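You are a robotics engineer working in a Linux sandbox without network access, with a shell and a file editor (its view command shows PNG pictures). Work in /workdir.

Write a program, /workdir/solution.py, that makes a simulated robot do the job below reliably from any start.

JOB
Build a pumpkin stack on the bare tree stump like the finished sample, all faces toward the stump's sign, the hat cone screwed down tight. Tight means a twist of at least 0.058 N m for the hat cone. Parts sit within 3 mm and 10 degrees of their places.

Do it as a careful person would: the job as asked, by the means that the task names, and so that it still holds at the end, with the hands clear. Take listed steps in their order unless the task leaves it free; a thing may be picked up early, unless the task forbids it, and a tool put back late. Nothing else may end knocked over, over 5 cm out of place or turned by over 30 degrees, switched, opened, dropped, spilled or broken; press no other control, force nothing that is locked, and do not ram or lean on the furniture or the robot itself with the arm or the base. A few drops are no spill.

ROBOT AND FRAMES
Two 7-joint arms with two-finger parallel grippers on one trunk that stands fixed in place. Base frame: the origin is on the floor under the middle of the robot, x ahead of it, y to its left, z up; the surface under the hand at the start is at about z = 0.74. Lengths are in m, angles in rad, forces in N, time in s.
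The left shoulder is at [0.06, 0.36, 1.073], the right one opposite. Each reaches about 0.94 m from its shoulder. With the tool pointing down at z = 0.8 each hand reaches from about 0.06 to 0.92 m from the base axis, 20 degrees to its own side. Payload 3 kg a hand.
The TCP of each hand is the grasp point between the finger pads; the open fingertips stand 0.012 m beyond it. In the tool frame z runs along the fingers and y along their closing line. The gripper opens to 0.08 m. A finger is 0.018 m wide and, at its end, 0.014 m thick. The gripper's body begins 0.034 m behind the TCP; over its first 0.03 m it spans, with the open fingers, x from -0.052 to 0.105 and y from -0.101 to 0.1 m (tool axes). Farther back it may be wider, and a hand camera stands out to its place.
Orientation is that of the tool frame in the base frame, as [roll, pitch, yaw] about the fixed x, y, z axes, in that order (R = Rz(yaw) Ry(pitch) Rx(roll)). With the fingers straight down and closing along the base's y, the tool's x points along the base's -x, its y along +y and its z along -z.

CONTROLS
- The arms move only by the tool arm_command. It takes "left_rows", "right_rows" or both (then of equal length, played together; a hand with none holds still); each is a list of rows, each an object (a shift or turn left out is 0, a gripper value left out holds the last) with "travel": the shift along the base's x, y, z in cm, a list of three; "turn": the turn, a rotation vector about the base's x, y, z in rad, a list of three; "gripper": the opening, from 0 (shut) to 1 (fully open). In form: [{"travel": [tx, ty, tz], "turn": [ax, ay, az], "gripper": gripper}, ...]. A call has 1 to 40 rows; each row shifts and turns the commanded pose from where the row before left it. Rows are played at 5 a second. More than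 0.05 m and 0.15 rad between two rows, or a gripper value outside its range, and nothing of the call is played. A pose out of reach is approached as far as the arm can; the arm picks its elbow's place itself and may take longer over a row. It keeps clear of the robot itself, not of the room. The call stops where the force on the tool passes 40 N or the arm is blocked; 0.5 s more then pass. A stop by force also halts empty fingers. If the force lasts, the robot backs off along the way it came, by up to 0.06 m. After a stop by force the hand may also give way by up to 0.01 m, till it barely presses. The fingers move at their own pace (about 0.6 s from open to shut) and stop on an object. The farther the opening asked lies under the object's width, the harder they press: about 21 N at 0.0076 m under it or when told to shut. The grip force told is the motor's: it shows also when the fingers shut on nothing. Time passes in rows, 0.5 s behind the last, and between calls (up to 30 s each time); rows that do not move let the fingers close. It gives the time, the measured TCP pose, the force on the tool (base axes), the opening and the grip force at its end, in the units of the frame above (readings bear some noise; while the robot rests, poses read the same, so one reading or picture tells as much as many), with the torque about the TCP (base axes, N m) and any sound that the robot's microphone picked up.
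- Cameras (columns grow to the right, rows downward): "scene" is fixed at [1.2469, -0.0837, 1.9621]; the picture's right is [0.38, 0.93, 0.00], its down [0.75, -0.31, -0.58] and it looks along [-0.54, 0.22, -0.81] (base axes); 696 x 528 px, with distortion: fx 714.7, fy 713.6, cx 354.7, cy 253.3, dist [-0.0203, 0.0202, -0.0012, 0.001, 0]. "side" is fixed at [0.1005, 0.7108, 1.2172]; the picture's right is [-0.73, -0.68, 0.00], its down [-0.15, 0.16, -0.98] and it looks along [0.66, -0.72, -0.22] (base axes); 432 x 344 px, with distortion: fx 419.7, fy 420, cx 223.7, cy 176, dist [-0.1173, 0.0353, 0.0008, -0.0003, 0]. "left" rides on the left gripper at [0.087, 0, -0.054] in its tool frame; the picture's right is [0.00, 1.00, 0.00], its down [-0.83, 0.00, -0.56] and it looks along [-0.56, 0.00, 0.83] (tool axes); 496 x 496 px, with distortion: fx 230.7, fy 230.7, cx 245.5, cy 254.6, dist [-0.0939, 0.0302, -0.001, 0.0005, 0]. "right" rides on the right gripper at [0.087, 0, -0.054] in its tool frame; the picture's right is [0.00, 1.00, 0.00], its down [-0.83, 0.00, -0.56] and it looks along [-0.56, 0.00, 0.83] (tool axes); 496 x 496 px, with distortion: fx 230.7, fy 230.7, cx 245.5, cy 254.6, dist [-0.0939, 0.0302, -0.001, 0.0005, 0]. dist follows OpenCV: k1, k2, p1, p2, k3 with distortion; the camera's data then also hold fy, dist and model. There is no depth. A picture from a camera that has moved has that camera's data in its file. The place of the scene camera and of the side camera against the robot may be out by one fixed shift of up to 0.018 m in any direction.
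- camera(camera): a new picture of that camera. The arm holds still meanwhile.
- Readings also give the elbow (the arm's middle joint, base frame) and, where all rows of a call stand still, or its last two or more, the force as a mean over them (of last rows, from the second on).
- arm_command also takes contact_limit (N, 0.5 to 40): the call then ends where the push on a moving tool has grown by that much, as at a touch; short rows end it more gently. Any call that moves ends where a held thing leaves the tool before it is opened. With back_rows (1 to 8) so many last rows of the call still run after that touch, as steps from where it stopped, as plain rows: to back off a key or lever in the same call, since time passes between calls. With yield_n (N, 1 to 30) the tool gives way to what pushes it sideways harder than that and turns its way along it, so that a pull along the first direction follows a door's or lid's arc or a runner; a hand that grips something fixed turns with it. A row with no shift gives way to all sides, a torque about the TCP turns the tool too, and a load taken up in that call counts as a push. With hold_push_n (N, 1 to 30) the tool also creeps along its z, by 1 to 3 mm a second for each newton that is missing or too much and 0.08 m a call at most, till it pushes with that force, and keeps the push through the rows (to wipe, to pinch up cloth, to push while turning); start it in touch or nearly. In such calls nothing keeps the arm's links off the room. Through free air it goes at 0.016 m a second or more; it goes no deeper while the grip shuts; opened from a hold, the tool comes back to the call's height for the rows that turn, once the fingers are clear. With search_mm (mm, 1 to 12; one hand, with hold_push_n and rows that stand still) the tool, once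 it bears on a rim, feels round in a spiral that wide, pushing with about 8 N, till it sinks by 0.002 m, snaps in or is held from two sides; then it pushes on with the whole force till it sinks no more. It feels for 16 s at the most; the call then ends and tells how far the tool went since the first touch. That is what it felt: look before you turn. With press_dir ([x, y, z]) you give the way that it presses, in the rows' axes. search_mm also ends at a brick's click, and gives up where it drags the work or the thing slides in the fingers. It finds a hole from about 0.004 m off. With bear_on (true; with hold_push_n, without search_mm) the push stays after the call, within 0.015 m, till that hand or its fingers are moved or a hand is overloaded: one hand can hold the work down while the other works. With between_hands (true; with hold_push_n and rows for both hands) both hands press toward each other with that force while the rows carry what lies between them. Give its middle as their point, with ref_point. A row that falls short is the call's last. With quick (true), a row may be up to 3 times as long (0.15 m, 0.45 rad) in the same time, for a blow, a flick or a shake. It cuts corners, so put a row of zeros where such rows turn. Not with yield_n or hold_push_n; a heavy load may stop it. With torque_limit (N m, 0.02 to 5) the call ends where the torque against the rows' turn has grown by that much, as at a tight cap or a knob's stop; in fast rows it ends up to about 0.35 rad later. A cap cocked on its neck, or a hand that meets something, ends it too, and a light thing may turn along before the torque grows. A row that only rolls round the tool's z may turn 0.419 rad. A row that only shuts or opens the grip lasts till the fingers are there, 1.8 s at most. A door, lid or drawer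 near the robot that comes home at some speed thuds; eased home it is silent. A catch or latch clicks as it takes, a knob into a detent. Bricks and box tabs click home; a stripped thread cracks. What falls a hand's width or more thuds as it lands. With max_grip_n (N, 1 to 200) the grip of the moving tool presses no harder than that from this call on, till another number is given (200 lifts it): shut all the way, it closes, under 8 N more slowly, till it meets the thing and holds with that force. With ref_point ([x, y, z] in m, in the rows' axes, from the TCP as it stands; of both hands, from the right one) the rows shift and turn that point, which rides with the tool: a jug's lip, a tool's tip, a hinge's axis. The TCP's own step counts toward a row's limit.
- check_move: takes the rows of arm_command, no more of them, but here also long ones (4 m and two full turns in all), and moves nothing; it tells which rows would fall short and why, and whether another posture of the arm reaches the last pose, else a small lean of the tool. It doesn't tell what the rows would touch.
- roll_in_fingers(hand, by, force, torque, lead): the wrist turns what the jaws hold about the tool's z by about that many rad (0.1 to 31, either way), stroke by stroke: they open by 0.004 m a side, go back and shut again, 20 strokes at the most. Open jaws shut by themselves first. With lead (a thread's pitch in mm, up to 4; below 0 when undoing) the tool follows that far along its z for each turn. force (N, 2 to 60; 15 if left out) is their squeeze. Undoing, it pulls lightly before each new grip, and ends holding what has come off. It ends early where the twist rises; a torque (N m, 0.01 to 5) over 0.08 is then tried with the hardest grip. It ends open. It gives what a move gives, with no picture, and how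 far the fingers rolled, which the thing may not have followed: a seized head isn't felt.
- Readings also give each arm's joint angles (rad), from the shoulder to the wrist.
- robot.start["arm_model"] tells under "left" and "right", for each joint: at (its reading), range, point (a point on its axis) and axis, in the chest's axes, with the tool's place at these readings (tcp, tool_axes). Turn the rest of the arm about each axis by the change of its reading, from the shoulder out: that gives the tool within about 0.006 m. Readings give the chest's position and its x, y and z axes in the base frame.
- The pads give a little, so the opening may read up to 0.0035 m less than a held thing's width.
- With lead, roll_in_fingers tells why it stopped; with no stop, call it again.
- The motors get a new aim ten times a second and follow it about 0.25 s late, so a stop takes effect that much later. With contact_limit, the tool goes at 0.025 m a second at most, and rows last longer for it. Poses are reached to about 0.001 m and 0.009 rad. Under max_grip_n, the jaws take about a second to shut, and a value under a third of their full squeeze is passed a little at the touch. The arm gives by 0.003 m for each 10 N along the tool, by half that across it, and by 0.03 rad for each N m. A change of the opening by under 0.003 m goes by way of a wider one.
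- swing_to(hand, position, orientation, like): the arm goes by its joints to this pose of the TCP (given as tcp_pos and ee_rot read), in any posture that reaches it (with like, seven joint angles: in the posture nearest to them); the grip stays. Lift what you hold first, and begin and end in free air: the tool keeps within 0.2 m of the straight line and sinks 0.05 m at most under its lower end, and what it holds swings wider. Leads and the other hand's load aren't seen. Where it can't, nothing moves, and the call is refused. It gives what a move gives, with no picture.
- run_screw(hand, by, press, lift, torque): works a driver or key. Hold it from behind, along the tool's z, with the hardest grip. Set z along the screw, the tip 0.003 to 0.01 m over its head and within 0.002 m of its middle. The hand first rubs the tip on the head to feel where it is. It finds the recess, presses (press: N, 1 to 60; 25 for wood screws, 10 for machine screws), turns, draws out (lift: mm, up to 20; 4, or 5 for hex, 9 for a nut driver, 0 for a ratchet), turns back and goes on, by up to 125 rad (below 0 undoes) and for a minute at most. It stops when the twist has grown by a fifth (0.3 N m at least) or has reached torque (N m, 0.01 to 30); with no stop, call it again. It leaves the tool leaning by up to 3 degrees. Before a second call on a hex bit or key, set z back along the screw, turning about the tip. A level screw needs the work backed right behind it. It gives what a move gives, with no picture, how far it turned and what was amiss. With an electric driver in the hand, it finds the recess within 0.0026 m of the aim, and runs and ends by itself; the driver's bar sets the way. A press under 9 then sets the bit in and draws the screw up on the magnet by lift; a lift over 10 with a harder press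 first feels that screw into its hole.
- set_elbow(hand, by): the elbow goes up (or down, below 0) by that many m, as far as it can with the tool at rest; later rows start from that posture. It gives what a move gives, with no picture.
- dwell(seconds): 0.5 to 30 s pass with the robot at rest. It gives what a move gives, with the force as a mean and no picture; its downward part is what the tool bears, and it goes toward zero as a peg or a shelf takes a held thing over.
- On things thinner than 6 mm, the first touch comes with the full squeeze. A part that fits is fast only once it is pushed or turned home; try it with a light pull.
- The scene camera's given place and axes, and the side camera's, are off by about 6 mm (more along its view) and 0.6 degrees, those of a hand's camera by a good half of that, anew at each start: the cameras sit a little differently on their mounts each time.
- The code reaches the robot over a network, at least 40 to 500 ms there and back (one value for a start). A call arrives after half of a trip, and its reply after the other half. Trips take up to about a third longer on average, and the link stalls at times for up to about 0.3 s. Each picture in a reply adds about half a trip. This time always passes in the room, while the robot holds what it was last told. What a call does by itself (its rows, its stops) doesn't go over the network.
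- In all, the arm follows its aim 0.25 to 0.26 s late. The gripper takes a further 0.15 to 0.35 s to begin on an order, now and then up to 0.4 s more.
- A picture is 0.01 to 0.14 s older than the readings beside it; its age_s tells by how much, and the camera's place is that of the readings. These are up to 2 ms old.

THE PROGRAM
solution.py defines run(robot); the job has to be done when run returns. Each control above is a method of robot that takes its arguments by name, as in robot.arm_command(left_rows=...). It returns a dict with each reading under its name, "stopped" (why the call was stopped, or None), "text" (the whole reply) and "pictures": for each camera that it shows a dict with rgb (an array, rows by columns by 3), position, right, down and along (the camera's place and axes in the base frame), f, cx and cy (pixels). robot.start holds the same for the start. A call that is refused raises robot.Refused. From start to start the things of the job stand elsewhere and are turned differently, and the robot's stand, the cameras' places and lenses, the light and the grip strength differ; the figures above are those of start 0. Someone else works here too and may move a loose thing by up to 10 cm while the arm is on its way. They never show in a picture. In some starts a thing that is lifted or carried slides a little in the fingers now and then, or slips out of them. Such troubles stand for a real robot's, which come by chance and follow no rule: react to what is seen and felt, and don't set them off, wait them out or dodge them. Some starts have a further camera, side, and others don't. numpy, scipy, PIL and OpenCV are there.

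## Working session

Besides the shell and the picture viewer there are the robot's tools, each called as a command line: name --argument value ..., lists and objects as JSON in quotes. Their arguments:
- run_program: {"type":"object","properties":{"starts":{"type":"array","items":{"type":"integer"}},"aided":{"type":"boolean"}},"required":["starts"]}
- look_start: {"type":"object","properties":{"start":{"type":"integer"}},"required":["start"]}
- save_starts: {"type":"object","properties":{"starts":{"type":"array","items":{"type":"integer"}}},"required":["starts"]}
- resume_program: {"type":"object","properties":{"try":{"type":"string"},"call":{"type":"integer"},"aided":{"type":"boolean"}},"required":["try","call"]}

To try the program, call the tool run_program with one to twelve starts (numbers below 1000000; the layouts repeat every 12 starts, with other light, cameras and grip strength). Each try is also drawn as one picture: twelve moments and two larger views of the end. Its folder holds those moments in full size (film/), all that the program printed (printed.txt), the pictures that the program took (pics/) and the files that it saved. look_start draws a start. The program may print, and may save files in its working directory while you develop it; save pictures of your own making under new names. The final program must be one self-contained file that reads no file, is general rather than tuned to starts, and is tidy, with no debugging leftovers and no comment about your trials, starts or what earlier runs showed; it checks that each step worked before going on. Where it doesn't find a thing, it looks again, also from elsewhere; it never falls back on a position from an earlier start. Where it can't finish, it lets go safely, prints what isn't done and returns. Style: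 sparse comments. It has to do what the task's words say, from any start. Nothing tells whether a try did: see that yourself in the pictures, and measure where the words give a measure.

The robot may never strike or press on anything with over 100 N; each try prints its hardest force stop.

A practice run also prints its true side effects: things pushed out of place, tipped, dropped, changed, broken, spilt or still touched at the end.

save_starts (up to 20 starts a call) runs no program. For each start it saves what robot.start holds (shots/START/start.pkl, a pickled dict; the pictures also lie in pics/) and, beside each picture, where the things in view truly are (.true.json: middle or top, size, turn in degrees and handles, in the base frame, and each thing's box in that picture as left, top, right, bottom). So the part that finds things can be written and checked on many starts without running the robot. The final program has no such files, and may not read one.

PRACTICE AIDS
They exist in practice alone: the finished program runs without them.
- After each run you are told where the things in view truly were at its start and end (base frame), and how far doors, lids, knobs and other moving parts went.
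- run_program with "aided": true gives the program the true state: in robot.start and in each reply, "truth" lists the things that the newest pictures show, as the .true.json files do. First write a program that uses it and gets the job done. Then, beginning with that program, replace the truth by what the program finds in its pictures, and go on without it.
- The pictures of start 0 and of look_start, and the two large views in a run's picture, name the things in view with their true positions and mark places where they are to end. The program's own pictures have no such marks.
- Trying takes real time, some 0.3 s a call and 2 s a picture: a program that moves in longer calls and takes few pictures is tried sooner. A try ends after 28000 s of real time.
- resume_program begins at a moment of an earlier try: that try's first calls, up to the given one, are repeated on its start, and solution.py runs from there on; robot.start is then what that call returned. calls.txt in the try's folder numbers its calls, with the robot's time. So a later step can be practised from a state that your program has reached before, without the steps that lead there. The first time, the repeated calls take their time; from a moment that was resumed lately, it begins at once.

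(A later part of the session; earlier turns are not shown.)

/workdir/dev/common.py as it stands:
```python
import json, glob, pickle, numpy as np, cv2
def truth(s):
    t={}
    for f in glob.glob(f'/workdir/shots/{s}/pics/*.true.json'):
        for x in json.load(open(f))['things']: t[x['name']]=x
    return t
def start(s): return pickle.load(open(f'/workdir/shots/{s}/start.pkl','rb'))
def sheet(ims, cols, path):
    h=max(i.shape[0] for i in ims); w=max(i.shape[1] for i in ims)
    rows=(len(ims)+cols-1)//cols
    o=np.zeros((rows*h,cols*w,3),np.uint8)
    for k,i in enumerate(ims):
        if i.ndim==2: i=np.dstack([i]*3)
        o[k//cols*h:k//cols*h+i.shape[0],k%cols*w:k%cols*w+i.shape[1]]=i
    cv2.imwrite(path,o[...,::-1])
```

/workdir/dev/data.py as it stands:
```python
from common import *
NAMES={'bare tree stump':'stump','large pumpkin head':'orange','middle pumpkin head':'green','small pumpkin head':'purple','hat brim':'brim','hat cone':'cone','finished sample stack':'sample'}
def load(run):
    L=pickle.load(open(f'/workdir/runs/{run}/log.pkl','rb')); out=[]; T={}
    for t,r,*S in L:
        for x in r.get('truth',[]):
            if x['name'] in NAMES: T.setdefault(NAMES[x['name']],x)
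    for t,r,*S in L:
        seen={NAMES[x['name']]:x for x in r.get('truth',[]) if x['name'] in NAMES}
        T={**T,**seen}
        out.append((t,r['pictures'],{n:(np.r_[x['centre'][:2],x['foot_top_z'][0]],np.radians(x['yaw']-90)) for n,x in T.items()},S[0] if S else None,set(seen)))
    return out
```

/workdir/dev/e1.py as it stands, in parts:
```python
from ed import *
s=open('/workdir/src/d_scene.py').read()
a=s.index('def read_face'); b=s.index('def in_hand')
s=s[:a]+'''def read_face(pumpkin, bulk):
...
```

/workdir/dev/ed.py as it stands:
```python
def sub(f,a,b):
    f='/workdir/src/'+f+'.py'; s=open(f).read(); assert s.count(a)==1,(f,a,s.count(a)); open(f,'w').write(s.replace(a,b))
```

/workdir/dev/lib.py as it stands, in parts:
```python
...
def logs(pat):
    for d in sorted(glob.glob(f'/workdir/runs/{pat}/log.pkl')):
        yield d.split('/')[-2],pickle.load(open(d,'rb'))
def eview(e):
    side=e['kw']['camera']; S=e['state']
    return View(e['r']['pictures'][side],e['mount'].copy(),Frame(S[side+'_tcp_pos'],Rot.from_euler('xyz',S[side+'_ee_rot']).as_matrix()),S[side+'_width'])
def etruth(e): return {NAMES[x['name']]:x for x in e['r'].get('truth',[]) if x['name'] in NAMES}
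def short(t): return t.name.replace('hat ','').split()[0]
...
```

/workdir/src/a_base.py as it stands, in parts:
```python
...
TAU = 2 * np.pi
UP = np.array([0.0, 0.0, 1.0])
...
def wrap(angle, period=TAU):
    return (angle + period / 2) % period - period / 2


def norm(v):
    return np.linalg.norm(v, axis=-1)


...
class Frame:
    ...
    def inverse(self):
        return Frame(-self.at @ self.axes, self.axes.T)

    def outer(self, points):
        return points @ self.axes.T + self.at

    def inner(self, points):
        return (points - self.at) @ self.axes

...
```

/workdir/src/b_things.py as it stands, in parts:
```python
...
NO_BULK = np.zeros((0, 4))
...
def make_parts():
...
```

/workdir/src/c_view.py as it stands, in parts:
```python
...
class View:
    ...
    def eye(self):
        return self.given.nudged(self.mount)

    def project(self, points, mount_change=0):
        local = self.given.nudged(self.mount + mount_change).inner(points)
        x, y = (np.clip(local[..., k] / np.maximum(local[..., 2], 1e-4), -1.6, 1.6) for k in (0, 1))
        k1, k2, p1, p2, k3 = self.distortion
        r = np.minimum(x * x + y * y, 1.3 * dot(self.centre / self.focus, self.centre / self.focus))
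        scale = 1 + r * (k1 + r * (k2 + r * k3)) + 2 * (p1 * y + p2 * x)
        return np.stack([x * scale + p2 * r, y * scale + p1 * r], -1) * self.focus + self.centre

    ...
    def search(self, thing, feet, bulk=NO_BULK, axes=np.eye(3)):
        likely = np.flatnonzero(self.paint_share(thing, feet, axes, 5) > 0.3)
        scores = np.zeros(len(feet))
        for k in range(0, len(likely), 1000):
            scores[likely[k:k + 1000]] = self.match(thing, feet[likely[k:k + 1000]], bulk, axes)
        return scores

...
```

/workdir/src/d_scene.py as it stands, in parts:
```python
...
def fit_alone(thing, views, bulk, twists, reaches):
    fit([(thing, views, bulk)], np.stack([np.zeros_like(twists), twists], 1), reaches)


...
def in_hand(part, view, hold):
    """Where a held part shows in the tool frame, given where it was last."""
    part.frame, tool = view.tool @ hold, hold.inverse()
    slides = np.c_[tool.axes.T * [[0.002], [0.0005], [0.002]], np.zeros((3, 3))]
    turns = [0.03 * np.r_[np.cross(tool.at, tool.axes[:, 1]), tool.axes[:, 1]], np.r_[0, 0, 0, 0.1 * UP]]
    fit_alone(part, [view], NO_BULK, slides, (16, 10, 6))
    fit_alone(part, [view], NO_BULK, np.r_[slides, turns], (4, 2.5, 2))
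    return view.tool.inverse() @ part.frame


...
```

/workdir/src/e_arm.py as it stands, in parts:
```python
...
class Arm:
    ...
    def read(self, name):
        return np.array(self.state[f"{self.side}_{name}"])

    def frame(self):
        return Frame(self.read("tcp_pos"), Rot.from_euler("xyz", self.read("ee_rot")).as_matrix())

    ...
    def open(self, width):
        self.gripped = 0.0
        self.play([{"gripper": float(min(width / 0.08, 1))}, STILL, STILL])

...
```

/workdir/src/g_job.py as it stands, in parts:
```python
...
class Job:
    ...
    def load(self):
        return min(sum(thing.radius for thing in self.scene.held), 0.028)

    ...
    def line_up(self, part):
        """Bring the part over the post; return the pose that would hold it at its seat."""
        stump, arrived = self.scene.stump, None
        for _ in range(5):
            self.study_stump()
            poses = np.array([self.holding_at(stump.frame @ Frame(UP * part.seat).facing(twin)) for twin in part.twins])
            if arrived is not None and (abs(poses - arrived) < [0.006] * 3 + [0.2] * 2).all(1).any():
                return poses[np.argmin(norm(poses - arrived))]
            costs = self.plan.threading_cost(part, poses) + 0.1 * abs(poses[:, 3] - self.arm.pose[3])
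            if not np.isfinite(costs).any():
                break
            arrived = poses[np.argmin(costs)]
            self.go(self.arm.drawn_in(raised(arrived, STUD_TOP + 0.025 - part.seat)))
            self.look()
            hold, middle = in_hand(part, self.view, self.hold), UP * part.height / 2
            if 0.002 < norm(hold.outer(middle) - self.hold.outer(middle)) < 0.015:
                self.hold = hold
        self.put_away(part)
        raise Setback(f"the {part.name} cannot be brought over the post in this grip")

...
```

```bash
cd /workdir; cat > dev/t30.py <<'E'
import re,glob,sys,numpy as np
np.set_printoptions(suppress=True)
V=lambda s:np.array(s.split(),float)
rows=[]
for pat in sys.argv[1:]:
  for d in sorted(glob.glob(f'/workdir/runs/{pat}_*')):
    N=open(d+'/notes.txt').read().split('\n')
    for i,l in enumerate(N):
        m=re.search(r'\[(\d+) .*in_hand \[(.*?)\] \[(.*?)\] (\w+) err \[(.*?)\]',l); b=re.search(r'err \[(.*?)\]',N[i-1]); s=re.search(r'stump err \[(.*?)\]',N[i+1]) if m else None
        if m and b and s:
            k=i
            while k<len(N) and 'let_go' not in N[k]: k+=1
            n=sum('search_mm' in x for x in N[i:k])
            sh,e0,e1,es=V(m[2]),V(b[1]),V(m[5]),V(s[1]); rows.append((m[4],sh,e0,e1))
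            if np.linalg.norm(sh)>2 or np.linalg.norm(e0[:2])>2 or n: print(d[-11:],m[1],m[4],'shift',sh,'rot',V(m[3]),'err',e0,'->',e1,'stump',es,'search',n)
for p in ('orange','green','purple','brim','cone'):
    a=np.array([r[1] for r in rows if r[0]==p]); print(p,len(a),np.median(a,0),a.std(0).round(1))
E
python dev/t30.py 020 022 025
```

```text
020_start48 67 orange shift [-2.5  0.6  1.9] rot [-0.2  0.6 -0.5] err [-1.7  2.2  0.8] -> [0.7 0.2 0. ] stump [0.7 0.5 0.5] search 1
020_start48 95 green shift [-0.6  0.4 -0.4] rot [-0.   1.9 -1. ] err [-1.  -0.4 -0.3] -> [-0.4 -0.   0.1] stump [0.7 0.9 0.4] search 1
020_start48 122 purple shift [-0.9  0.3  0.1] rot [ 0.   1.8 -4.5] err [-0.4  0.6 -0.3] -> [ 0.4 -0.  -0.4] stump [0.7 0.9 0.4] search 1
020_start49 60 green shift [1.2 0.1 0.4] rot [-0.   1.9  0.1] err [ 0.4 -0.2  0.1] -> [-0.6 -1.  -0.3] stump [-0.5 -0.2  0.3] search 1
020_start49 86 purple shift [-5.4 -0.5  2.5] rot [ 0.  -0.7 -0.5] err [-0.3 -0.1  0.3] -> [ 3.8  3.3 -2.2] stump [-0.6 -0.2  0.5] search 1
020_start50 90 purple shift [ 0.  -0.   0.1] rot [-0.   2.5 -0.8] err [-0.4  0.3  1.4] -> [-0.5  0.3  1.3] stump [0.1 0.2 1.3] search 1
020_start52 84 purple shift [ 1.1  0.3 -0.5] rot [-0.   1.3 -2.3] err [-0.3 -0.3  0.6] -> [-0.9  0.6  1.1] stump [-0.1 -0.2  0.6] search 1
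020_start52 110 brim shift [-0.1  0.3  0.1] rot [-0.  -0.6  0.5] err [0.5 0.5 0.5] -> [0.6 0.3 0.4] stump [ 0.1 -0.5  0.9] search 1
020_start52 136 cone shift [ 0.5  0.2 -0.9] rot [-0.  -0.2 -0. ] err [-0.7 -0.1  0.6] -> [-1.5  0.1  1.3] stump [ 0.4 -0.7  0.5] search 1
020_start53 32 orange shift [-0.6  0.3  0.7] rot [-0.   2.   0.2] err [-0.1  0.2  1.5] -> [0.4 0.6 0.8] stump [-0.  -0.4  1.3] search 1
020_start53 90 purple shift [-0.4 -0.1 -0.1] rot [ 0.   2.  -1.5] err [-0.3  0.3  1.8] -> [0.  0.5 1.9] stump [0.3 0.5 1.7] search 1
020_start53 117 brim shift [-0.5  0.1  0.1] rot [ 0.  -0.5  0.1] err [ 0.3 -0.4  2. ] -> [0.2 0.1 1.9] stump [-0.   0.4  1.9] search 1
020_start55 56 green shift [-1.1  0.1 -0.3] rot [-0.   1.7 -1.5] err [0.  0.6 1.1] -> [-0.1 -0.6  1.4] stump [ 0.  -0.6  1. ] search 1
020_start55 224 purple shift [1.5 0.2 3.7] rot [ 0.   1.7 -0.7] err [-0.3  0.7  4.3] -> [1.1 0.  0.6] stump [-0.3 -0.   0.3] search 1
020_start55 276 cone shift [ 1.6 -0.6 -1.2] rot [ 0.5 -0.8  1.1] err [ 1.5  0.6 -0.1] -> [-0.3 -0.3  0.5] stump [ 0.3 -0.3  0.4] search 1
020_start56 56 green shift [ 0.6 -0.5  0.3] rot [0.3 2.1 1.5] err [ 0.3 -0.2  1.5] -> [ 0.1 -0.9  1.1] stump [ 0.3 -0.   1.1] search 1
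020_start56 83 purple shift [ 1.  -0.5 -0. ] rot [0.1 2.1 0.5] err [ 0.7 -0.2  1.5] -> [ 0.1 -1.1  1.4] stump [ 0.3 -0.3  1.2] search 1
020_start56 111 brim shift [-0.1  0.   1.4] rot [-0.6  1.9  4.1] err [-0.2 -0.5  2. ] -> [-0.1 -0.5  0.7] stump [0.7 0.2 1.1] search 1
020_start56 137 cone shift [-0.2  0.7  0.4] rot [-0.  -0.3  0. ] err [-0.2 -0.2 -0. ] -> [ 0.2 -0.8 -0.5] stump [ 0.4 -0.1  0.9] search 1
020_start57 117 purple shift [-9.7 -0.   3.5] rot [-0.  -0.5 -2.2] err [-0.5 -0.6  0.5] -> [ 6.7  5.9 -3. ] stump [-0.3  0.1  0.4] search 0
020_start57 120 purple shift [ 9.6  0.3 -3.4] rot [ 0.1  2.5 -5.6] err [ 7.1  6.1 -3.2] -> [-0.5  0.2  0.3] stump [-0.4  0.1  0.4] search 0
020_start57 164 brim shift [-1.2  0.4  0.1] rot [-0.1  0.4 -0.7] err [-0.6 -0.6 -0.1] -> [ 0.3  0.4 -0.1] stump [-0.2 -0.6  0.3] search 1
020_start57 189 cone shift [-0.  -0.1  0.5] rot [-0.  -0.2  0.2] err [-1.  -0.6 -0.1] -> [-1.  -0.5 -0.7] stump [0.  0.  0.5] search 1
020_start58 64 green shift [ 0.9  0.2 10.7] rot [0.  2.9 2. ] err [ 0.   0.4 12.4] -> [-0.4  1.2  1.7] stump [-0.3  0.5  1.4] search 1
020_start58 67 green shift [ 0.5 -0.4 -0.3] rot [0.  0.4 0.6] err [-0.4  0.7  1.3] -> [-1.   0.8  1.5] stump [-0.3  0.4  1.4] search 1
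020_start59 40 orange shift [-0.1  0.3  0.6] rot [0.  0.7 0.9] err [ 0.5 -0.3  2.3] -> [ 0.4 -0.6  1.7] stump [0.6 0.  1.4] search 1
020_start59 95 purple shift [ 1.9 -0.3  1.9] rot [-0.1  1.1 -9.4] err [-0.4  1.2  3.5] -> [ 0.1 -0.6  1.6] stump [0.2 0.3 1.3] search 1
020_start59 148 cone shift [ 0.7  0.4 -0.7] rot [-0.  -0.2 -0.1] err [0.1 0.2 1.8] -> [0.5 0.9 2.4] stump [ 0.4 -0.   1.9] search 1
/022_start1 97 green shift [ 0.7  0.9 -0.2] rot [-0.2  1.2  1.2] err [0.1 0.2 0.3] -> [-0.8  0.9  0.6] stump [-0.5  0.5  0.7] search 1
/022_start1 124 purple shift [-0.2  0.7 -0.2] rot [-0.   1.7  4.9] err [-0.5 -0.5  0.5] -> [-0.9  0.1  0.7] stump [-0.3  0.5  0.7] search 2
/022_start1 153 brim shift [-1.1 -0.3  0.5] rot [ 0.  -0.4  0.1] err [0.8 0.2 0.9] -> [-0.3 -0.2  0.4] stump [0.1 0.6 0.7] search 1
/022_start1 202 cone shift [ 0.6  0.2 -1.2] rot [ 0.1 -0.1  0.6] err [-0.4  0.   0.2] -> [-1.2  0.3  1.3] stump [-0.6 -0.3  0.9] search 1
022_start10 29 orange shift [-0.6  0.1  0.2] rot [-0.   1.   0.1] err [0.2 0.5 0.2] -> [-0.4  0.6 -0. ] stump [0.1 0.2 0.3] search 1
022_start10 144 green shift [-0.3 -0.2  0.7] rot [-0.   0.8 -0.4] err [0.2 0.2 1.3] -> [0.1 0.6 0.6] stump [ 0.5 -0.1  1. ] search 1
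022_start10 173 purple shift [-1.1 -0.   1. ] rot [ 0.1  1.1 -5.6] err [-0.  -0.3  1.1] -> [-1.1 -0.5  0.1] stump [0.2 0.2 1. ] search 1
022_start10 202 brim shift [-0.9  0.1  0.7] rot [-0.   0.1  1.3] err [-0.2  0.4  0.7] -> [-0.1 -0.5  0.1] stump [ 0.6 -0.4  1. ] search 1
022_start10 302 cone shift [ 1.4  0.2 -0.1] rot [ 0.  -0.3 -0.2] err [-0.3 -0.4  2.1] -> [-0.7  1.   2.2] stump [ 0.2 -0.   1.3] search 1
022_start51 189 brim shift [-0.1  0.1  0.1] rot [ 0.2 -0.7  1.3] err [-0.4  0.2  0.6] -> [-0.5  0.4  0.5] stump [-0.1 -0.1  1.1] search 1
022_start54 312 cone shift [ 0.5  0.2 -1. ] rot [-0.  -0.2  0.1] err [-1.3 -0.7  0.9] -> [-1.8 -0.7  1.9] stump [-0.5 -0.   0.9] search 1
022_start55 229 green shift [ 0.5  0.5 -0.1] rot [-0.   0.8  0.2] err [-0.1 -0.5  0. ] -> [ 0.6 -0.4  0.2] stump [-0.2 -0.8  0.4] search 1
022_start55 256 purple shift [-1.   0.7 -0.7] rot [-0.  -0.2 -0.1] err [ 0.8 -0.1  0. ] -> [ 0.1 -1.   0.8] stump [ 0.5 -0.6  0.4] search 1
/022_start9 163 purple shift [ 2.  -0.6  2.6] rot [-0.  2. -8.] err [ 0.1 -0.1  3. ] -> [-1.  -1.8  0.4] stump [ 0.7 -1.   0.3] search 1
025_start64 86 purple shift [ 0.  -0.5 -0. ] rot [ 0.   2.4 -7.7] err [-1.   0.5  1. ] -> [-1.3  0.1  1. ] stump [-0.3 -0.9  0.2] search 3
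025_start64 121 brim shift [-1.2 -0.   0.7] rot [-0.  -1.2  1. ] err [-0.5 -0.7  0.6] -> [-1.3 -1.7 -0.2] stump [-0.8 -0.9  0.7] search 1
025_start72 38 orange shift [-0.6  0.3  0.8] rot [ 0.3 -0.1  0.6] err [-0.4  0.3  1.7] -> [0.5 0.  1.2] stump [ 0.6 -0.3  1.3] search 1
025_start72 71 green shift [-0.2  0.5 -0. ] rot [-0.   1.8 -0.5] err [-0.3 -0.5  0.5] -> [-0.   0.   0.5] stump [ 0.7 -0.2  1. ] search 1
025_start72 99 purple shift [ 1.3  0.1 -0.8] rot [-0.   1.9 -1.5] err [ 0.4 -0.4  0.5] -> [-0.2  0.7  1.3] stump [ 0.7 -0.5  0.5] search 1
025_start74 26 orange shift [ 0.1 -1.1 -0.4] rot [0.  0.7 0.8] err [ 0.   0.3 -0.4] -> [-0.7 -0.6  0. ] stump [-0.3 -0.5  0. ] search 1
025_start74 65 green shift [ 0.4 -0.   6. ] rot [ 0.   2.4 -1.6] err [-0.6  0.1  6.8] -> [-1.   0.   0.8] stump [-0.3  0.9  0.9] search 1
025_start74 93 purple shift [ 1.4 -0.2 -0.4] rot [ 0.   2.2 -6.6] err [-0.3  0.6  0.4] -> [-1.7  0.7  0.8] stump [-0.4  0.6  1. ] search 1
025_start74 120 brim shift [-1.4  0.   1.6] rot [-0.   0.6 -0.6] err [-0.8 -0.1  1.5] -> [ 0.4 -0.8 -0.1] stump [-0.6  0.1  0.8] search 0
025_start75 90 purple shift [ 0.6  0.3 -0.4] rot [ 0.   1.2 -1.3] err [0.1 0.3 1.3] -> [-0.6  0.3  1.7] stump [ 0.4 -0.2  1. ] search 1
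025_start77 120 brim shift [-1.1 -0.1  0.5] rot [ 0.  -0.5 -0. ] err [ 0.2 -0.2  1.8] -> [0.2 0.9 1.3] stump [-0.1  0.5  1.7] search 1
025_start77 146 cone shift [ 3.3 -0.  -2.8] rot [ 0.   0.1 -0.6] err [ 0.2 -0.1  2.1] -> [3.4 0.5 5. ] stump [-0.5  0.   1.9] search 5
025_start78 107 brim shift [-1.2 -0.5  1.6] rot [-0.   0.6  0.7] err [-0.4 -0.2  2.2] -> [ 0.7 -0.9  0.6] stump [-1.  -0.5  1.5] search 0
025_start78 133 cone shift [ 0.3 -0.1 -0.6] rot [-0.  -0.1 -0. ] err [-0.1 -0.4  0.6] -> [-0.6 -0.6  1. ] stump [-0.4 -0.5  0.8] search 1
025_start80 42 orange shift [ 2.4 -0.6  0.3] rot [-2.1  0.6  7.1] err [-0.9 -1.1  0.2] -> [0.4 0.9 0.6] stump [-0.1  0.7  0.7] search 0
025_start82 29 orange shift [-1.9  0.4  0.7] rot [ 0.   0.5 -0.9] err [ 0.8 -0.2  1.3] -> [-1.1 -0.1  0.6] stump [-0.4  0.1  1. ] search 0
025_start82 87 purple shift [-0.2  0.2 -0.4] rot [ 0.   1.2 -0.4] err [-0.2  0.4  0.1] -> [-0.3  0.1  0.5] stump [-0.2 -0.5  0.7] search 1
025_start82 115 brim shift [-0.3  0.   0.3] rot [-0.   0.2  1.4] err [0.  0.  0.7] -> [ 0.  -0.3  0.4] stump [-0.7 -0.6  0.9] search 1
025_start82 143 cone shift [ 1.4  0.4 -1.7] rot [ 0.  -0.2  0.3] err [ 0.  -0.3  0.7] -> [-1.5 -0.2  2.4] stump [0.2 0.2 1.2] search 1
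025_start83 56 green shift [0.9 0.5 4.4] rot [ 0.   1.2 -0.7] err [ 0.4 -0.   5.7] -> [ 0.2 -1.1  1.2] stump [-0.1 -0.5  0.7] search 0
025_start83 83 purple shift [0.4 0.2 0.2] rot [-0.1  2.  -8.8] err [ 0.1 -0.7  1.2] -> [-0. -1.  1.] stump [ 0.1 -0.   0.4] search 3
025_start83 119 brim shift [-0.5  0.2  3.2] rot [-0.  -0.8 -1.3] err [ 0.1 -0.5  3.5] -> [-0.1 -0.   0.3] stump [-0.3 -0.2  0.5] search 0
025_start83 143 cone shift [ 3.1 -0.1  0.3] rot [-0.  -0.4 -1. ] err [ 1.6 -1.1  1.3] -> [-1.4 -0.1  1.1] stump [-0.3 -0.3  0.6] search 0
orange 29 [-0.1  0.1  0.1] [0.9 0.4 0.5]
green 29 [0.4 0.2 0. ] [0.7 0.4 2.3]
purple 30 [ 0.3   0.05 -0.15] [2.8 0.3 1.4]
brim 28 [-0.65  0.05  0.55] [0.4 0.3 0.7]
cone 29 [ 0.6  0.  -0.7] [1.  0.4 0.8]
```

```bash
cd /workdir/dev; cat > t31.py <<'E'
from lib import *
import os,re
if not os.path.exists('t31.pkl'):
    out=[]
    for pat in ('012*','013*','014*','015*','016*','020*','022*','025*'):
      for name,L in logs(pat):
        ns=[int(n) for n in re.findall(r'\[(\d+) \S+ +in_hand',open(f'../runs/{name}/notes.txt').read())]
        out+=[(name,L[n-1]) for n in ns if 'frames' in L[n-1] and L[n-1]['held'] and L[n-1]['held'][0] in etruth(L[n-1])]
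    pickle.dump(out,open('t31.pkl','wb'))
D=pickle.load(open('t31.pkl','rb'))
def variant(first,second,r2=(4,2.5,2)):
  def f(part, view, hold):
    part.frame, tool = view.tool @ hold, hold.inverse()
    S=lambda s:np.c_[tool.axes.T * np.array(s)[:,None]*1e-3, np.zeros((3, 3))]
    turns = [0.03 * np.r_[np.cross(tool.at, tool.axes[:, 1]), tool.axes[:, 1]], np.r_[0, 0, 0, 0.1 * UP]]
    fit_alone(part, [view], NO_BULK, S(first), (16, 10, 6))
    fit_alone(part, [view], NO_BULK, np.r_[S(second), turns], r2)
    return view.tool.inverse() @ part.frame
  return f
def test(label,f,show=2.2):
    E=[]; bad=[]
    for name,e in D:
        v=eview(e); k=e['held'][0]; p=[p for p in make_parts() if short(p)==k][0]; h=Frame(*e['hold']); m=UP*p.height/2
        if name=='020_start57' and e['n']==120: continue
        o=f(p,v,h); sh=o.outer(m)-h.outer(m)
        err=((v.tool@o).outer(m)-etruth(e)[k]['centre']-UP*(e['level']-.88))*1e3; E.append(err)
        if norm(err)>show: bad.append(f"{name[:3]}s{name[9:]}:{e['n']}:{k} {norm(err):.1f}")
    E=np.array(E); print(label,len(E),'rms',np.sqrt((E**2).mean(0)).round(2),'median',np.median(norm(E)).round(2),bad)
if __name__=='__main__':
    test('now',in_hand)
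    test('z first',variant((.01,.01,2),(2,.5,2)))
    test('z first, x 1',variant((.01,.01,2),(1,.5,2)))
    test('z first, x .5',variant((.01,.01,2),(.5,.5,2)))
    test('z first, x .25',variant((.01,.01,2),(.25,.25,2)))
E
python t31.py
```

```text
now 293 rms [1.02 0.74 0.85] median 1.03 ['012s24:150:brim 2.3', '012s28:66:green 2.3', '012s29:33:orange 3.5', '012s31:140:cone 2.4', '013s42:65:green 8.7', '013s42:128:brim 7.4', '020s49:86:purple 5.8', '020s57:117:purple 9.6', '022s54:312:cone 2.2', '025s64:121:brim 2.3', '025s77:146:cone 4.7', '025s82:55:green 2.3']
z first 293 rms [0.76 0.6  0.74] median 0.98 ['012s31:140:cone 2.3', '013s42:65:green 8.3', '025s77:146:cone 2.7', '025s82:55:green 2.2']
z first, x 1 293 rms [0.68 0.56 0.67] median 0.89 ['013s42:65:green 7.0', '013s42:68:green 2.3']
z first, x .5 293 rms [0.62 0.51 0.62] median 0.81 ['013s42:65:green 6.6', '013s42:68:green 3.1']
z first, x .25 293 rms [0.59 0.47 0.61] median 0.74 ['013s42:65:green 6.4', '013s42:68:green 3.4', '020s48:67:orange 2.5']
```

```bash
cd /workdir/dev; cat > t32.py <<'E'
from t31 import *
f=variant((.01,.01,2),(.5,.4,2)); ims=[]
for name,e in D:
    if (name,e['n']) in (('013_start42',65),('013_start42',68),('020_start58',64),('025_start77',146)):
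        v=eview(e); k=e['held'][0]; p=[p for p in make_parts() if short(p)==k][0]; h=Frame(*e['hold']); m=UP*p.height/2
        o=f(p,v,h); print(name,e['n'],h.outer(m).round(4),o.outer(m).round(4),v.tool.inner(np.array(etruth(e)[k]['centre'])).round(4),etruth(e)[k]['tilt'])
        im=cv2.resize(v.rgb.clip(0,255).astype(np.uint8)[230:450,135:355],None,fx=2,fy=2)
        for q in v.project(p.frame.outer(p.painted))[::7]: cv2.circle(im,tuple(((q-[135,230])*2+.5).round().astype(int).tolist()),0,(255,255,255))
        ims.append(im)
sheet(ims,4,'o.png')
E
python t32.py
```

```text
013_start42 65 [-0.0006 -0.      0.0026] [-0.0003  0.0001  0.0111] [-0.0003  0.0003  0.0182] 1
013_start42 68 [0.0023 0.0007 0.0096] [0.0021 0.0007 0.0161] [-0.0001 -0.0004  0.0184] 1
020_start58 64 [-0.     0.     0.002] [0.0005 0.0002 0.0129] [-0.0003 -0.0003  0.0144] 1
025_start77 146 [ 0.0002 -0.     -0.0075] [ 0.0005 -0.0006 -0.0078] [ 0.     -0.0002 -0.0054] 0
```

View /workdir/dev/o.png

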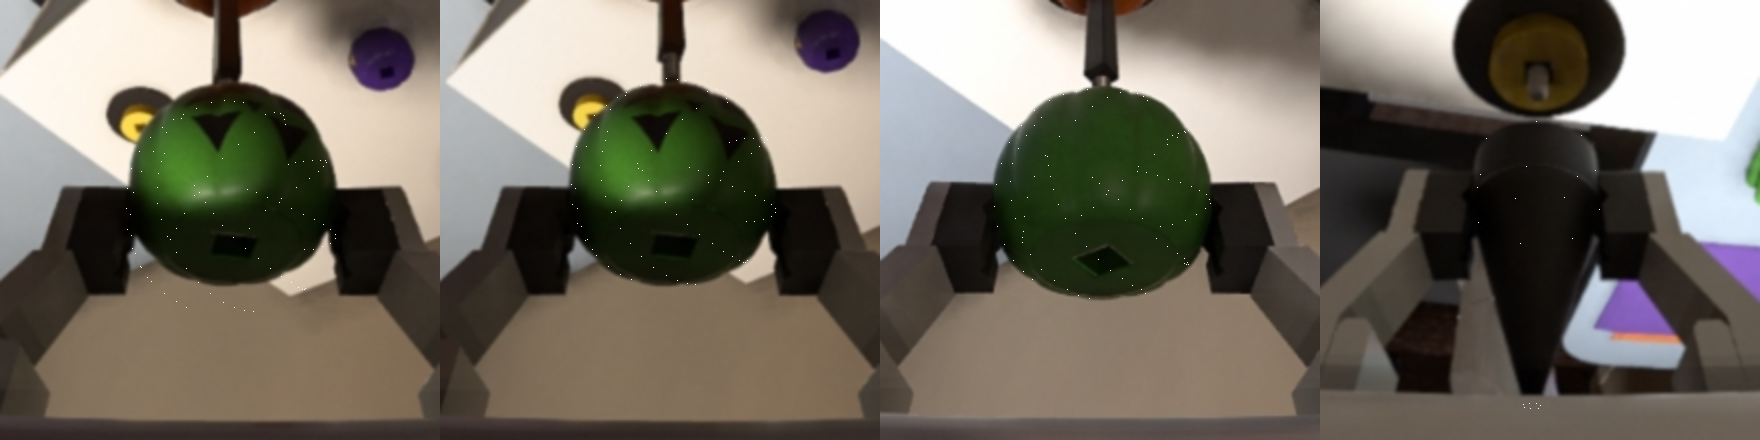

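```bash
cd /workdir/dev; cat > t33.py <<'E'
from t31 import *
D[:]=[(n,e) for n,e in D if (n,e['n'])!=('013_start42',68)]
def variant(r1,side):
  def f(part, view, hold):
    part.frame, tool = view.tool @ hold, hold.inverse()
    slides = np.eye(6)[:3] * [[side], [side], [0.004]]
    turns = [0.03 * np.r_[np.cross(tool.at, tool.axes[:, 1]), tool.axes[:, 1]], np.r_[0, 0, 0, 0.1 * UP]]
    fit_alone(part, [view], NO_BULK, slides[2:], r1)
    fit_alone(part, [view], NO_BULK, np.r_[slides, turns], (4,2.5,2))
    return view.tool.inverse() @ part.frame
  return f
for r1 in ((16,10,6),(24,24,16,10,6),(32,24,16,10,6)):
    for side in (.0003,.0005): test(f'{r1} {side}',variant(r1,side),2)
E
python t33.py
```

```text
(16, 10, 6) 0.0003 292 rms [0.57 0.48 0.52] median 0.77 ['012s24:50:orange 2.9', '012s31:61:green 2.1', '020s48:67:orange 2.6', '025s80:42:orange 2.3']
(16, 10, 6) 0.0005 292 rms [0.6  0.52 0.5 ] median 0.81 ['020s48:67:orange 2.4']
(24, 24, 16, 10, 6) 0.0003 292 rms [0.57 0.48 0.78] median 0.77 ['012s24:50:orange 3.0', '012s31:61:green 2.1', '012s33:29:orange 10.1', '020s48:67:orange 2.6', '025s80:42:orange 2.2']
(24, 24, 16, 10, 6) 0.0005 292 rms [0.6  0.52 0.77] median 0.81 ['012s33:29:orange 10.3', '020s48:67:orange 2.4']
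(32, 24, 16, 10, 6) 0.0003 292 rms [0.57 0.48 1.18] median 0.77 ['012s24:50:orange 2.8', '012s31:61:green 2.1', '012s33:29:orange 10.1', '020s48:67:orange 2.6', '020s57:64:orange 8.9', '022s55:256:purple 12.4', '025s80:42:orange 2.2']
(32, 24, 16, 10, 6) 0.0005 292 rms [0.6  0.52 1.18] median 0.82 ['012s33:29:orange 10.0', '020s48:67:orange 2.4', '020s57:64:orange 9.1', '022s55:256:purple 12.5']
```

```bash
cd /workdir/dev; cat > e9.py <<'E'
from ed import *
sub('d_scene','''    slides = np.c_[tool.axes.T * [[0.002], [0.0005], [0.002]], np.zeros((3, 3))]
''','''    slides = np.eye(6)[:3] * [[0.0005], [0.0005], [0.004]]
''')
sub('d_scene','NO_BULK, slides, (16, 10, 6))','NO_BULK, slides[2:], (16, 10, 6))')
sub('g_job','self.hold.outer(middle)) < 0.015','self.hold.outer(middle)) < 0.022')
E
python e9.py; cat > t34.py <<'E'
from t31 import *
R={}
for name,e in D:
    v=eview(e); k=e['held'][0]; p=[p for p in make_parts() if short(p)==k][0]; h=Frame(*e['hold'])
    if k=='cone': continue
    o=in_hand(p,v,h); y=np.radians(etruth(e)[k]['yaw']-90)
    R.setdefault(k,[]).append(np.degrees([wrap((v.tool@h).yaw-y,TAU/4),wrap((v.tool@o).yaw-y,TAU/4)]))
for k,a in R.items():
    a=np.array(a); print(k,len(a),'rms before/after',np.sqrt((a**2).mean(0)).round(1),a[abs(a).max(1)>3.5].round().astype(int).tolist())
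E
python t34.py
```

```text
orange 57 rms before/after [1.9 1. ] [[-6, -1], [-4, -2], [-5, -5], [9, 1]]
green 64 rms before/after [13.2 11.9] [[-11, -4], [-13, -4], [-4, -2], [-43, -39], [-43, -38], [-42, -41], [-42, -40], [-42, -37], [-42, -38], [4, 1], [4, 2]]
purple 58 rms before/after [4.9 2.5] [[-8, -4], [3, 4], [8, 4], [-11, -4], [-7, -3], [-10, -7], [-4, 0], [-13, -4], [12, 8], [-10, -4], [-12, -7], [-12, -4], [-8, -2], [-13, -4]]
brim 58 rms before/after [1.5 0.8] [[-5, -2], [6, 2], [-5, -1]]
```

```bash
cd /workdir/dev; python - <<'E'
from ed import *
sub('d_scene','np.r_[slides, turns], (4, 2.5, 2))','np.r_[slides, turns], (5, 4, 3, 2.5, 2))')
sub('d_scene','np.r_[0, 0, 0, 0.1 * UP]]','np.r_[0, 0, 0, 0.3 * UP]]')
E
python t34.py; cat > t35.py <<'E'
from t31 import *
R={}
for name,e in D:
    if name[:3]<'020': continue
    v=eview(e); k=e['held'][0]; p=[p for p in make_parts() if short(p)==k][0]; h=Frame(*e['hold']); m=UP*p.height/2
    o=in_hand(p,v,h); T=etruth(e)
    if 'stump' not in T: continue
    es=e['frames']['stump'][0]-T['stump']['centre']
    if norm(es[:2])<.004: R.setdefault(k,[]).append([norm(((v.tool@x).outer(m)-T[k]['centre']-es)[:2])*1e3 for x in (h,o)])
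for k,a in R.items(): a=np.array(a); print(k,len(a),np.median(a,0).round(2),np.percentile(a,90,0).round(2))
test('now',in_hand,2)
E
python t35.py
```

```text
orange 57 rms before/after [1.9 1.4] [[-6, 0], [-4, -1], [-5, -8], [9, 0]]
green 64 rms before/after [13.2  3.2] [[-11, -2], [-13, 0], [-4, -1], [-43, -3], [-43, -11], [-42, -7], [-42, -8], [-42, -16], [-42, -8], [4, -1], [-1, -5], [4, 2]]
purple 58 rms before/after [4.9 1.9] [[-8, 0], [3, 5], [8, 1], [-11, 0], [0, 5], [-7, 0], [-1, 4], [-10, -1], [-4, 1], [-13, 0], [12, 3], [-10, -1], [0, 4], [-12, 0], [-12, -1], [-8, 3], [-13, 0]]
brim 58 rms before/after [1.5 0.8] [[-5, 0], [6, 1], [-5, 0]]
orange 29 [0.79 0.83] [1.72 1.62]
green 29 [0.74 0.72] [1.85 2.13]
purple 30 [0.72 0.76] [1.45 1.6 ]
brim 28 [0.67 0.62] [1.18 1.18]
cone 29 [0.74 0.72] [1.58 1.4 ]
now 293 rms [0.62 0.52 0.5 ] median 0.82 ['013s42:68:green 3.2', '020s48:67:orange 2.5']
```

```bash
cd /workdir/dev; python - <<'E'
from t31 import *
import collections
print(collections.Counter(etruth(e)[e['held'][0]]['tilt'] for n,e in D),[(n,e['n'],e['held']) for n,e in D if etruth(e)[e['held'][0]]['tilt']>2])
E
```

```text
Counter({0: 256, 1: 30, 2: 4, 4: 2, 6: 1, 3: 1}) [('012_start32', 125, ['brim']), ('012_start32', 151, ['cone']), ('020_start55', 276, ['cone']), ('025_start79', 215, ['cone'])]
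```

```bash
cd /workdir/dev; python - <<'E'
from ed import *
s=open('/workdir/src/d_scene.py').read(); a=s.index('    part.frame, tool = view.tool @ hold'); b=s.index('    return view.tool.inverse() @ part.frame')
sub('d_scene',s[a:b],'''    part.frame, slides = view.tool @ hold, np.diag([0.0005, 0.0005, 0.004, 0, 0, 0.3])
    fit_alone(part, [view], NO_BULK, slides[2:3], (16, 10, 6))
    fit_alone(part, [view], NO_BULK, slides, (5, 4, 3, 2.5, 2))
''')
sub('g_job','''            hold, middle = in_hand(part, self.view, self.hold), UP * part.height / 2
            if 0.002 < norm(hold.outer(middle) - self.hold.outer(middle)) < 0.022:
                self.hold = hold
''','''            slide = self.hold.inverse() @ in_hand(part, self.view, self.hold)
            if norm(slide.at) < 0.022 and (norm(slide.at) > 0.002 or abs(slide.yaw) > 0.08):
                self.hold = self.hold @ slide
''')
E
python t34.py; python t35.py; cd ..; bash show.sh 025_start82 | awk '/thread hat cone/{f=1} f' | grep -v settle | cut -c1-150 | sed -E 's/\| the force on the tool.*/|stop/; s/ +/ /g' | sed -n '5,14p;24,40p'
```

```text
orange 57 rms before/after [1.9 1.6] [[-6, 0], [-4, -1], [-1, -6], [-5, -7], [9, -1]]
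green 64 rms before/after [13.2  2.8] [[-11, 0], [-13, 1], [-4, -3], [-43, -5], [-43, -9], [-42, -6], [-42, -7], [-42, -10], [-42, -9], [4, -1], [4, 3], [0, 4]]
purple 58 rms before/after [4.9 1.4] [[-8, 1], [8, 0], [-11, 2], [-7, 2], [-1, 4], [-10, -2], [-4, 0], [-13, 0], [12, 2], [-10, -1], [-12, 0], [-12, 1], [-8, 2], [-13, 0]]
brim 58 rms before/after [1.5 0.9] [[-5, 0], [6, 1], [-5, 0]]
orange 29 [0.79 0.86] [1.72 1.53]
green 29 [0.74 0.7 ] [1.85 2.13]
purple 30 [0.72 0.67] [1.45 1.57]
brim 28 [0.67 0.72] [1.18 1.28]
cone 29 [0.74 0.74] [1.58 1.48]
now 293 rms [0.61 0.52 0.55] median 0.82 ['012s24:150:brim 2.2', '013s42:68:green 2.9', '020s48:67:orange 2.5']
[143 400s] stump err [0.2 0.2 1.2] yaw -0.3 tilt 0/0 True v4
[148 407s] call {'contact_limit': 3} z 1.0552 F [-0.6, 1.0, 0.3] M 0.0 |stop
[149 409s] call {'hold_push_n': 4} z 1.0505 F [-0.7, 1.0, -0.1] M 0.0 | None | []
[150 427s] call {'hold_push_n': 4, 'search_mm': 3} z 1.0495 F [1.9, 2.0, 3.2] M -0.03 | None | []
[151 428s] call {'contact_limit': 4} z 1.0492 F [2.7, 1.3, 0.3] M -0.01 |stop
[152 428s] look [ 0.53 -0.34 1.05 3.3 -0.01] cone err [-1.3 0.2 1.8] yaw -8.3 tilt 0/1 True v0 w 0.0277 hold [0.0009 0.0004 0.0154] s
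[154 432s] let_go
[154 432s] inspect hat cone 0.0075
[156 440s] look [ 0.67 -0.37 1.18 6.25 -0.13] 
[156 440s] stump err [0.1 1.7 1.2] yaw -1.3 tilt 0/0 True v2
[189 527s] call {'torque_limit': 0.116, 'hold_push_n': 12} z 1.0485 F [-2.4, -0.6, 11.9] M -0.04 | None | []
[199 556s] call {'torque_limit': 0.116, 'hold_push_n': 12} z 1.0477 F [-0.2, -3.6, 11.5] M -0.02 | None | []
[200 557s] call {'torque_limit': 0.116, 'hold_push_n': 12} z 1.0477 F [-0.1, -4.5, 12.6] M 0.0 | None | []
[210 585s] call {'torque_limit': 0.116, 'hold_push_n': 12} z 1.0465 F [-0.1, 1.3, 0.5] M 0.08 | the torque grew by the amount asked 
[210 585s] tighten [ 0.5332 -0.3351 1.0508 1.3963 0. ]
[211 587s] call {'bear_on': True, 'hold_push_n': 12} z 1.0464 F [-2.4, 2.2, 12.5] M 0.01 | None | []
10 6 9 10 16 10 10 10 17 [222 602s] inspect hat cone
[224 611s] look [ 0.66 -0.31 1.21 5.81 -0.09] s
[224 611s] stump err [-0.2 -0.7 1.2] yaw 0.2 tilt 0/0 True v1
[224 611s] seat cone -4.0 paint 1.0
[224 611s] withdraw
```

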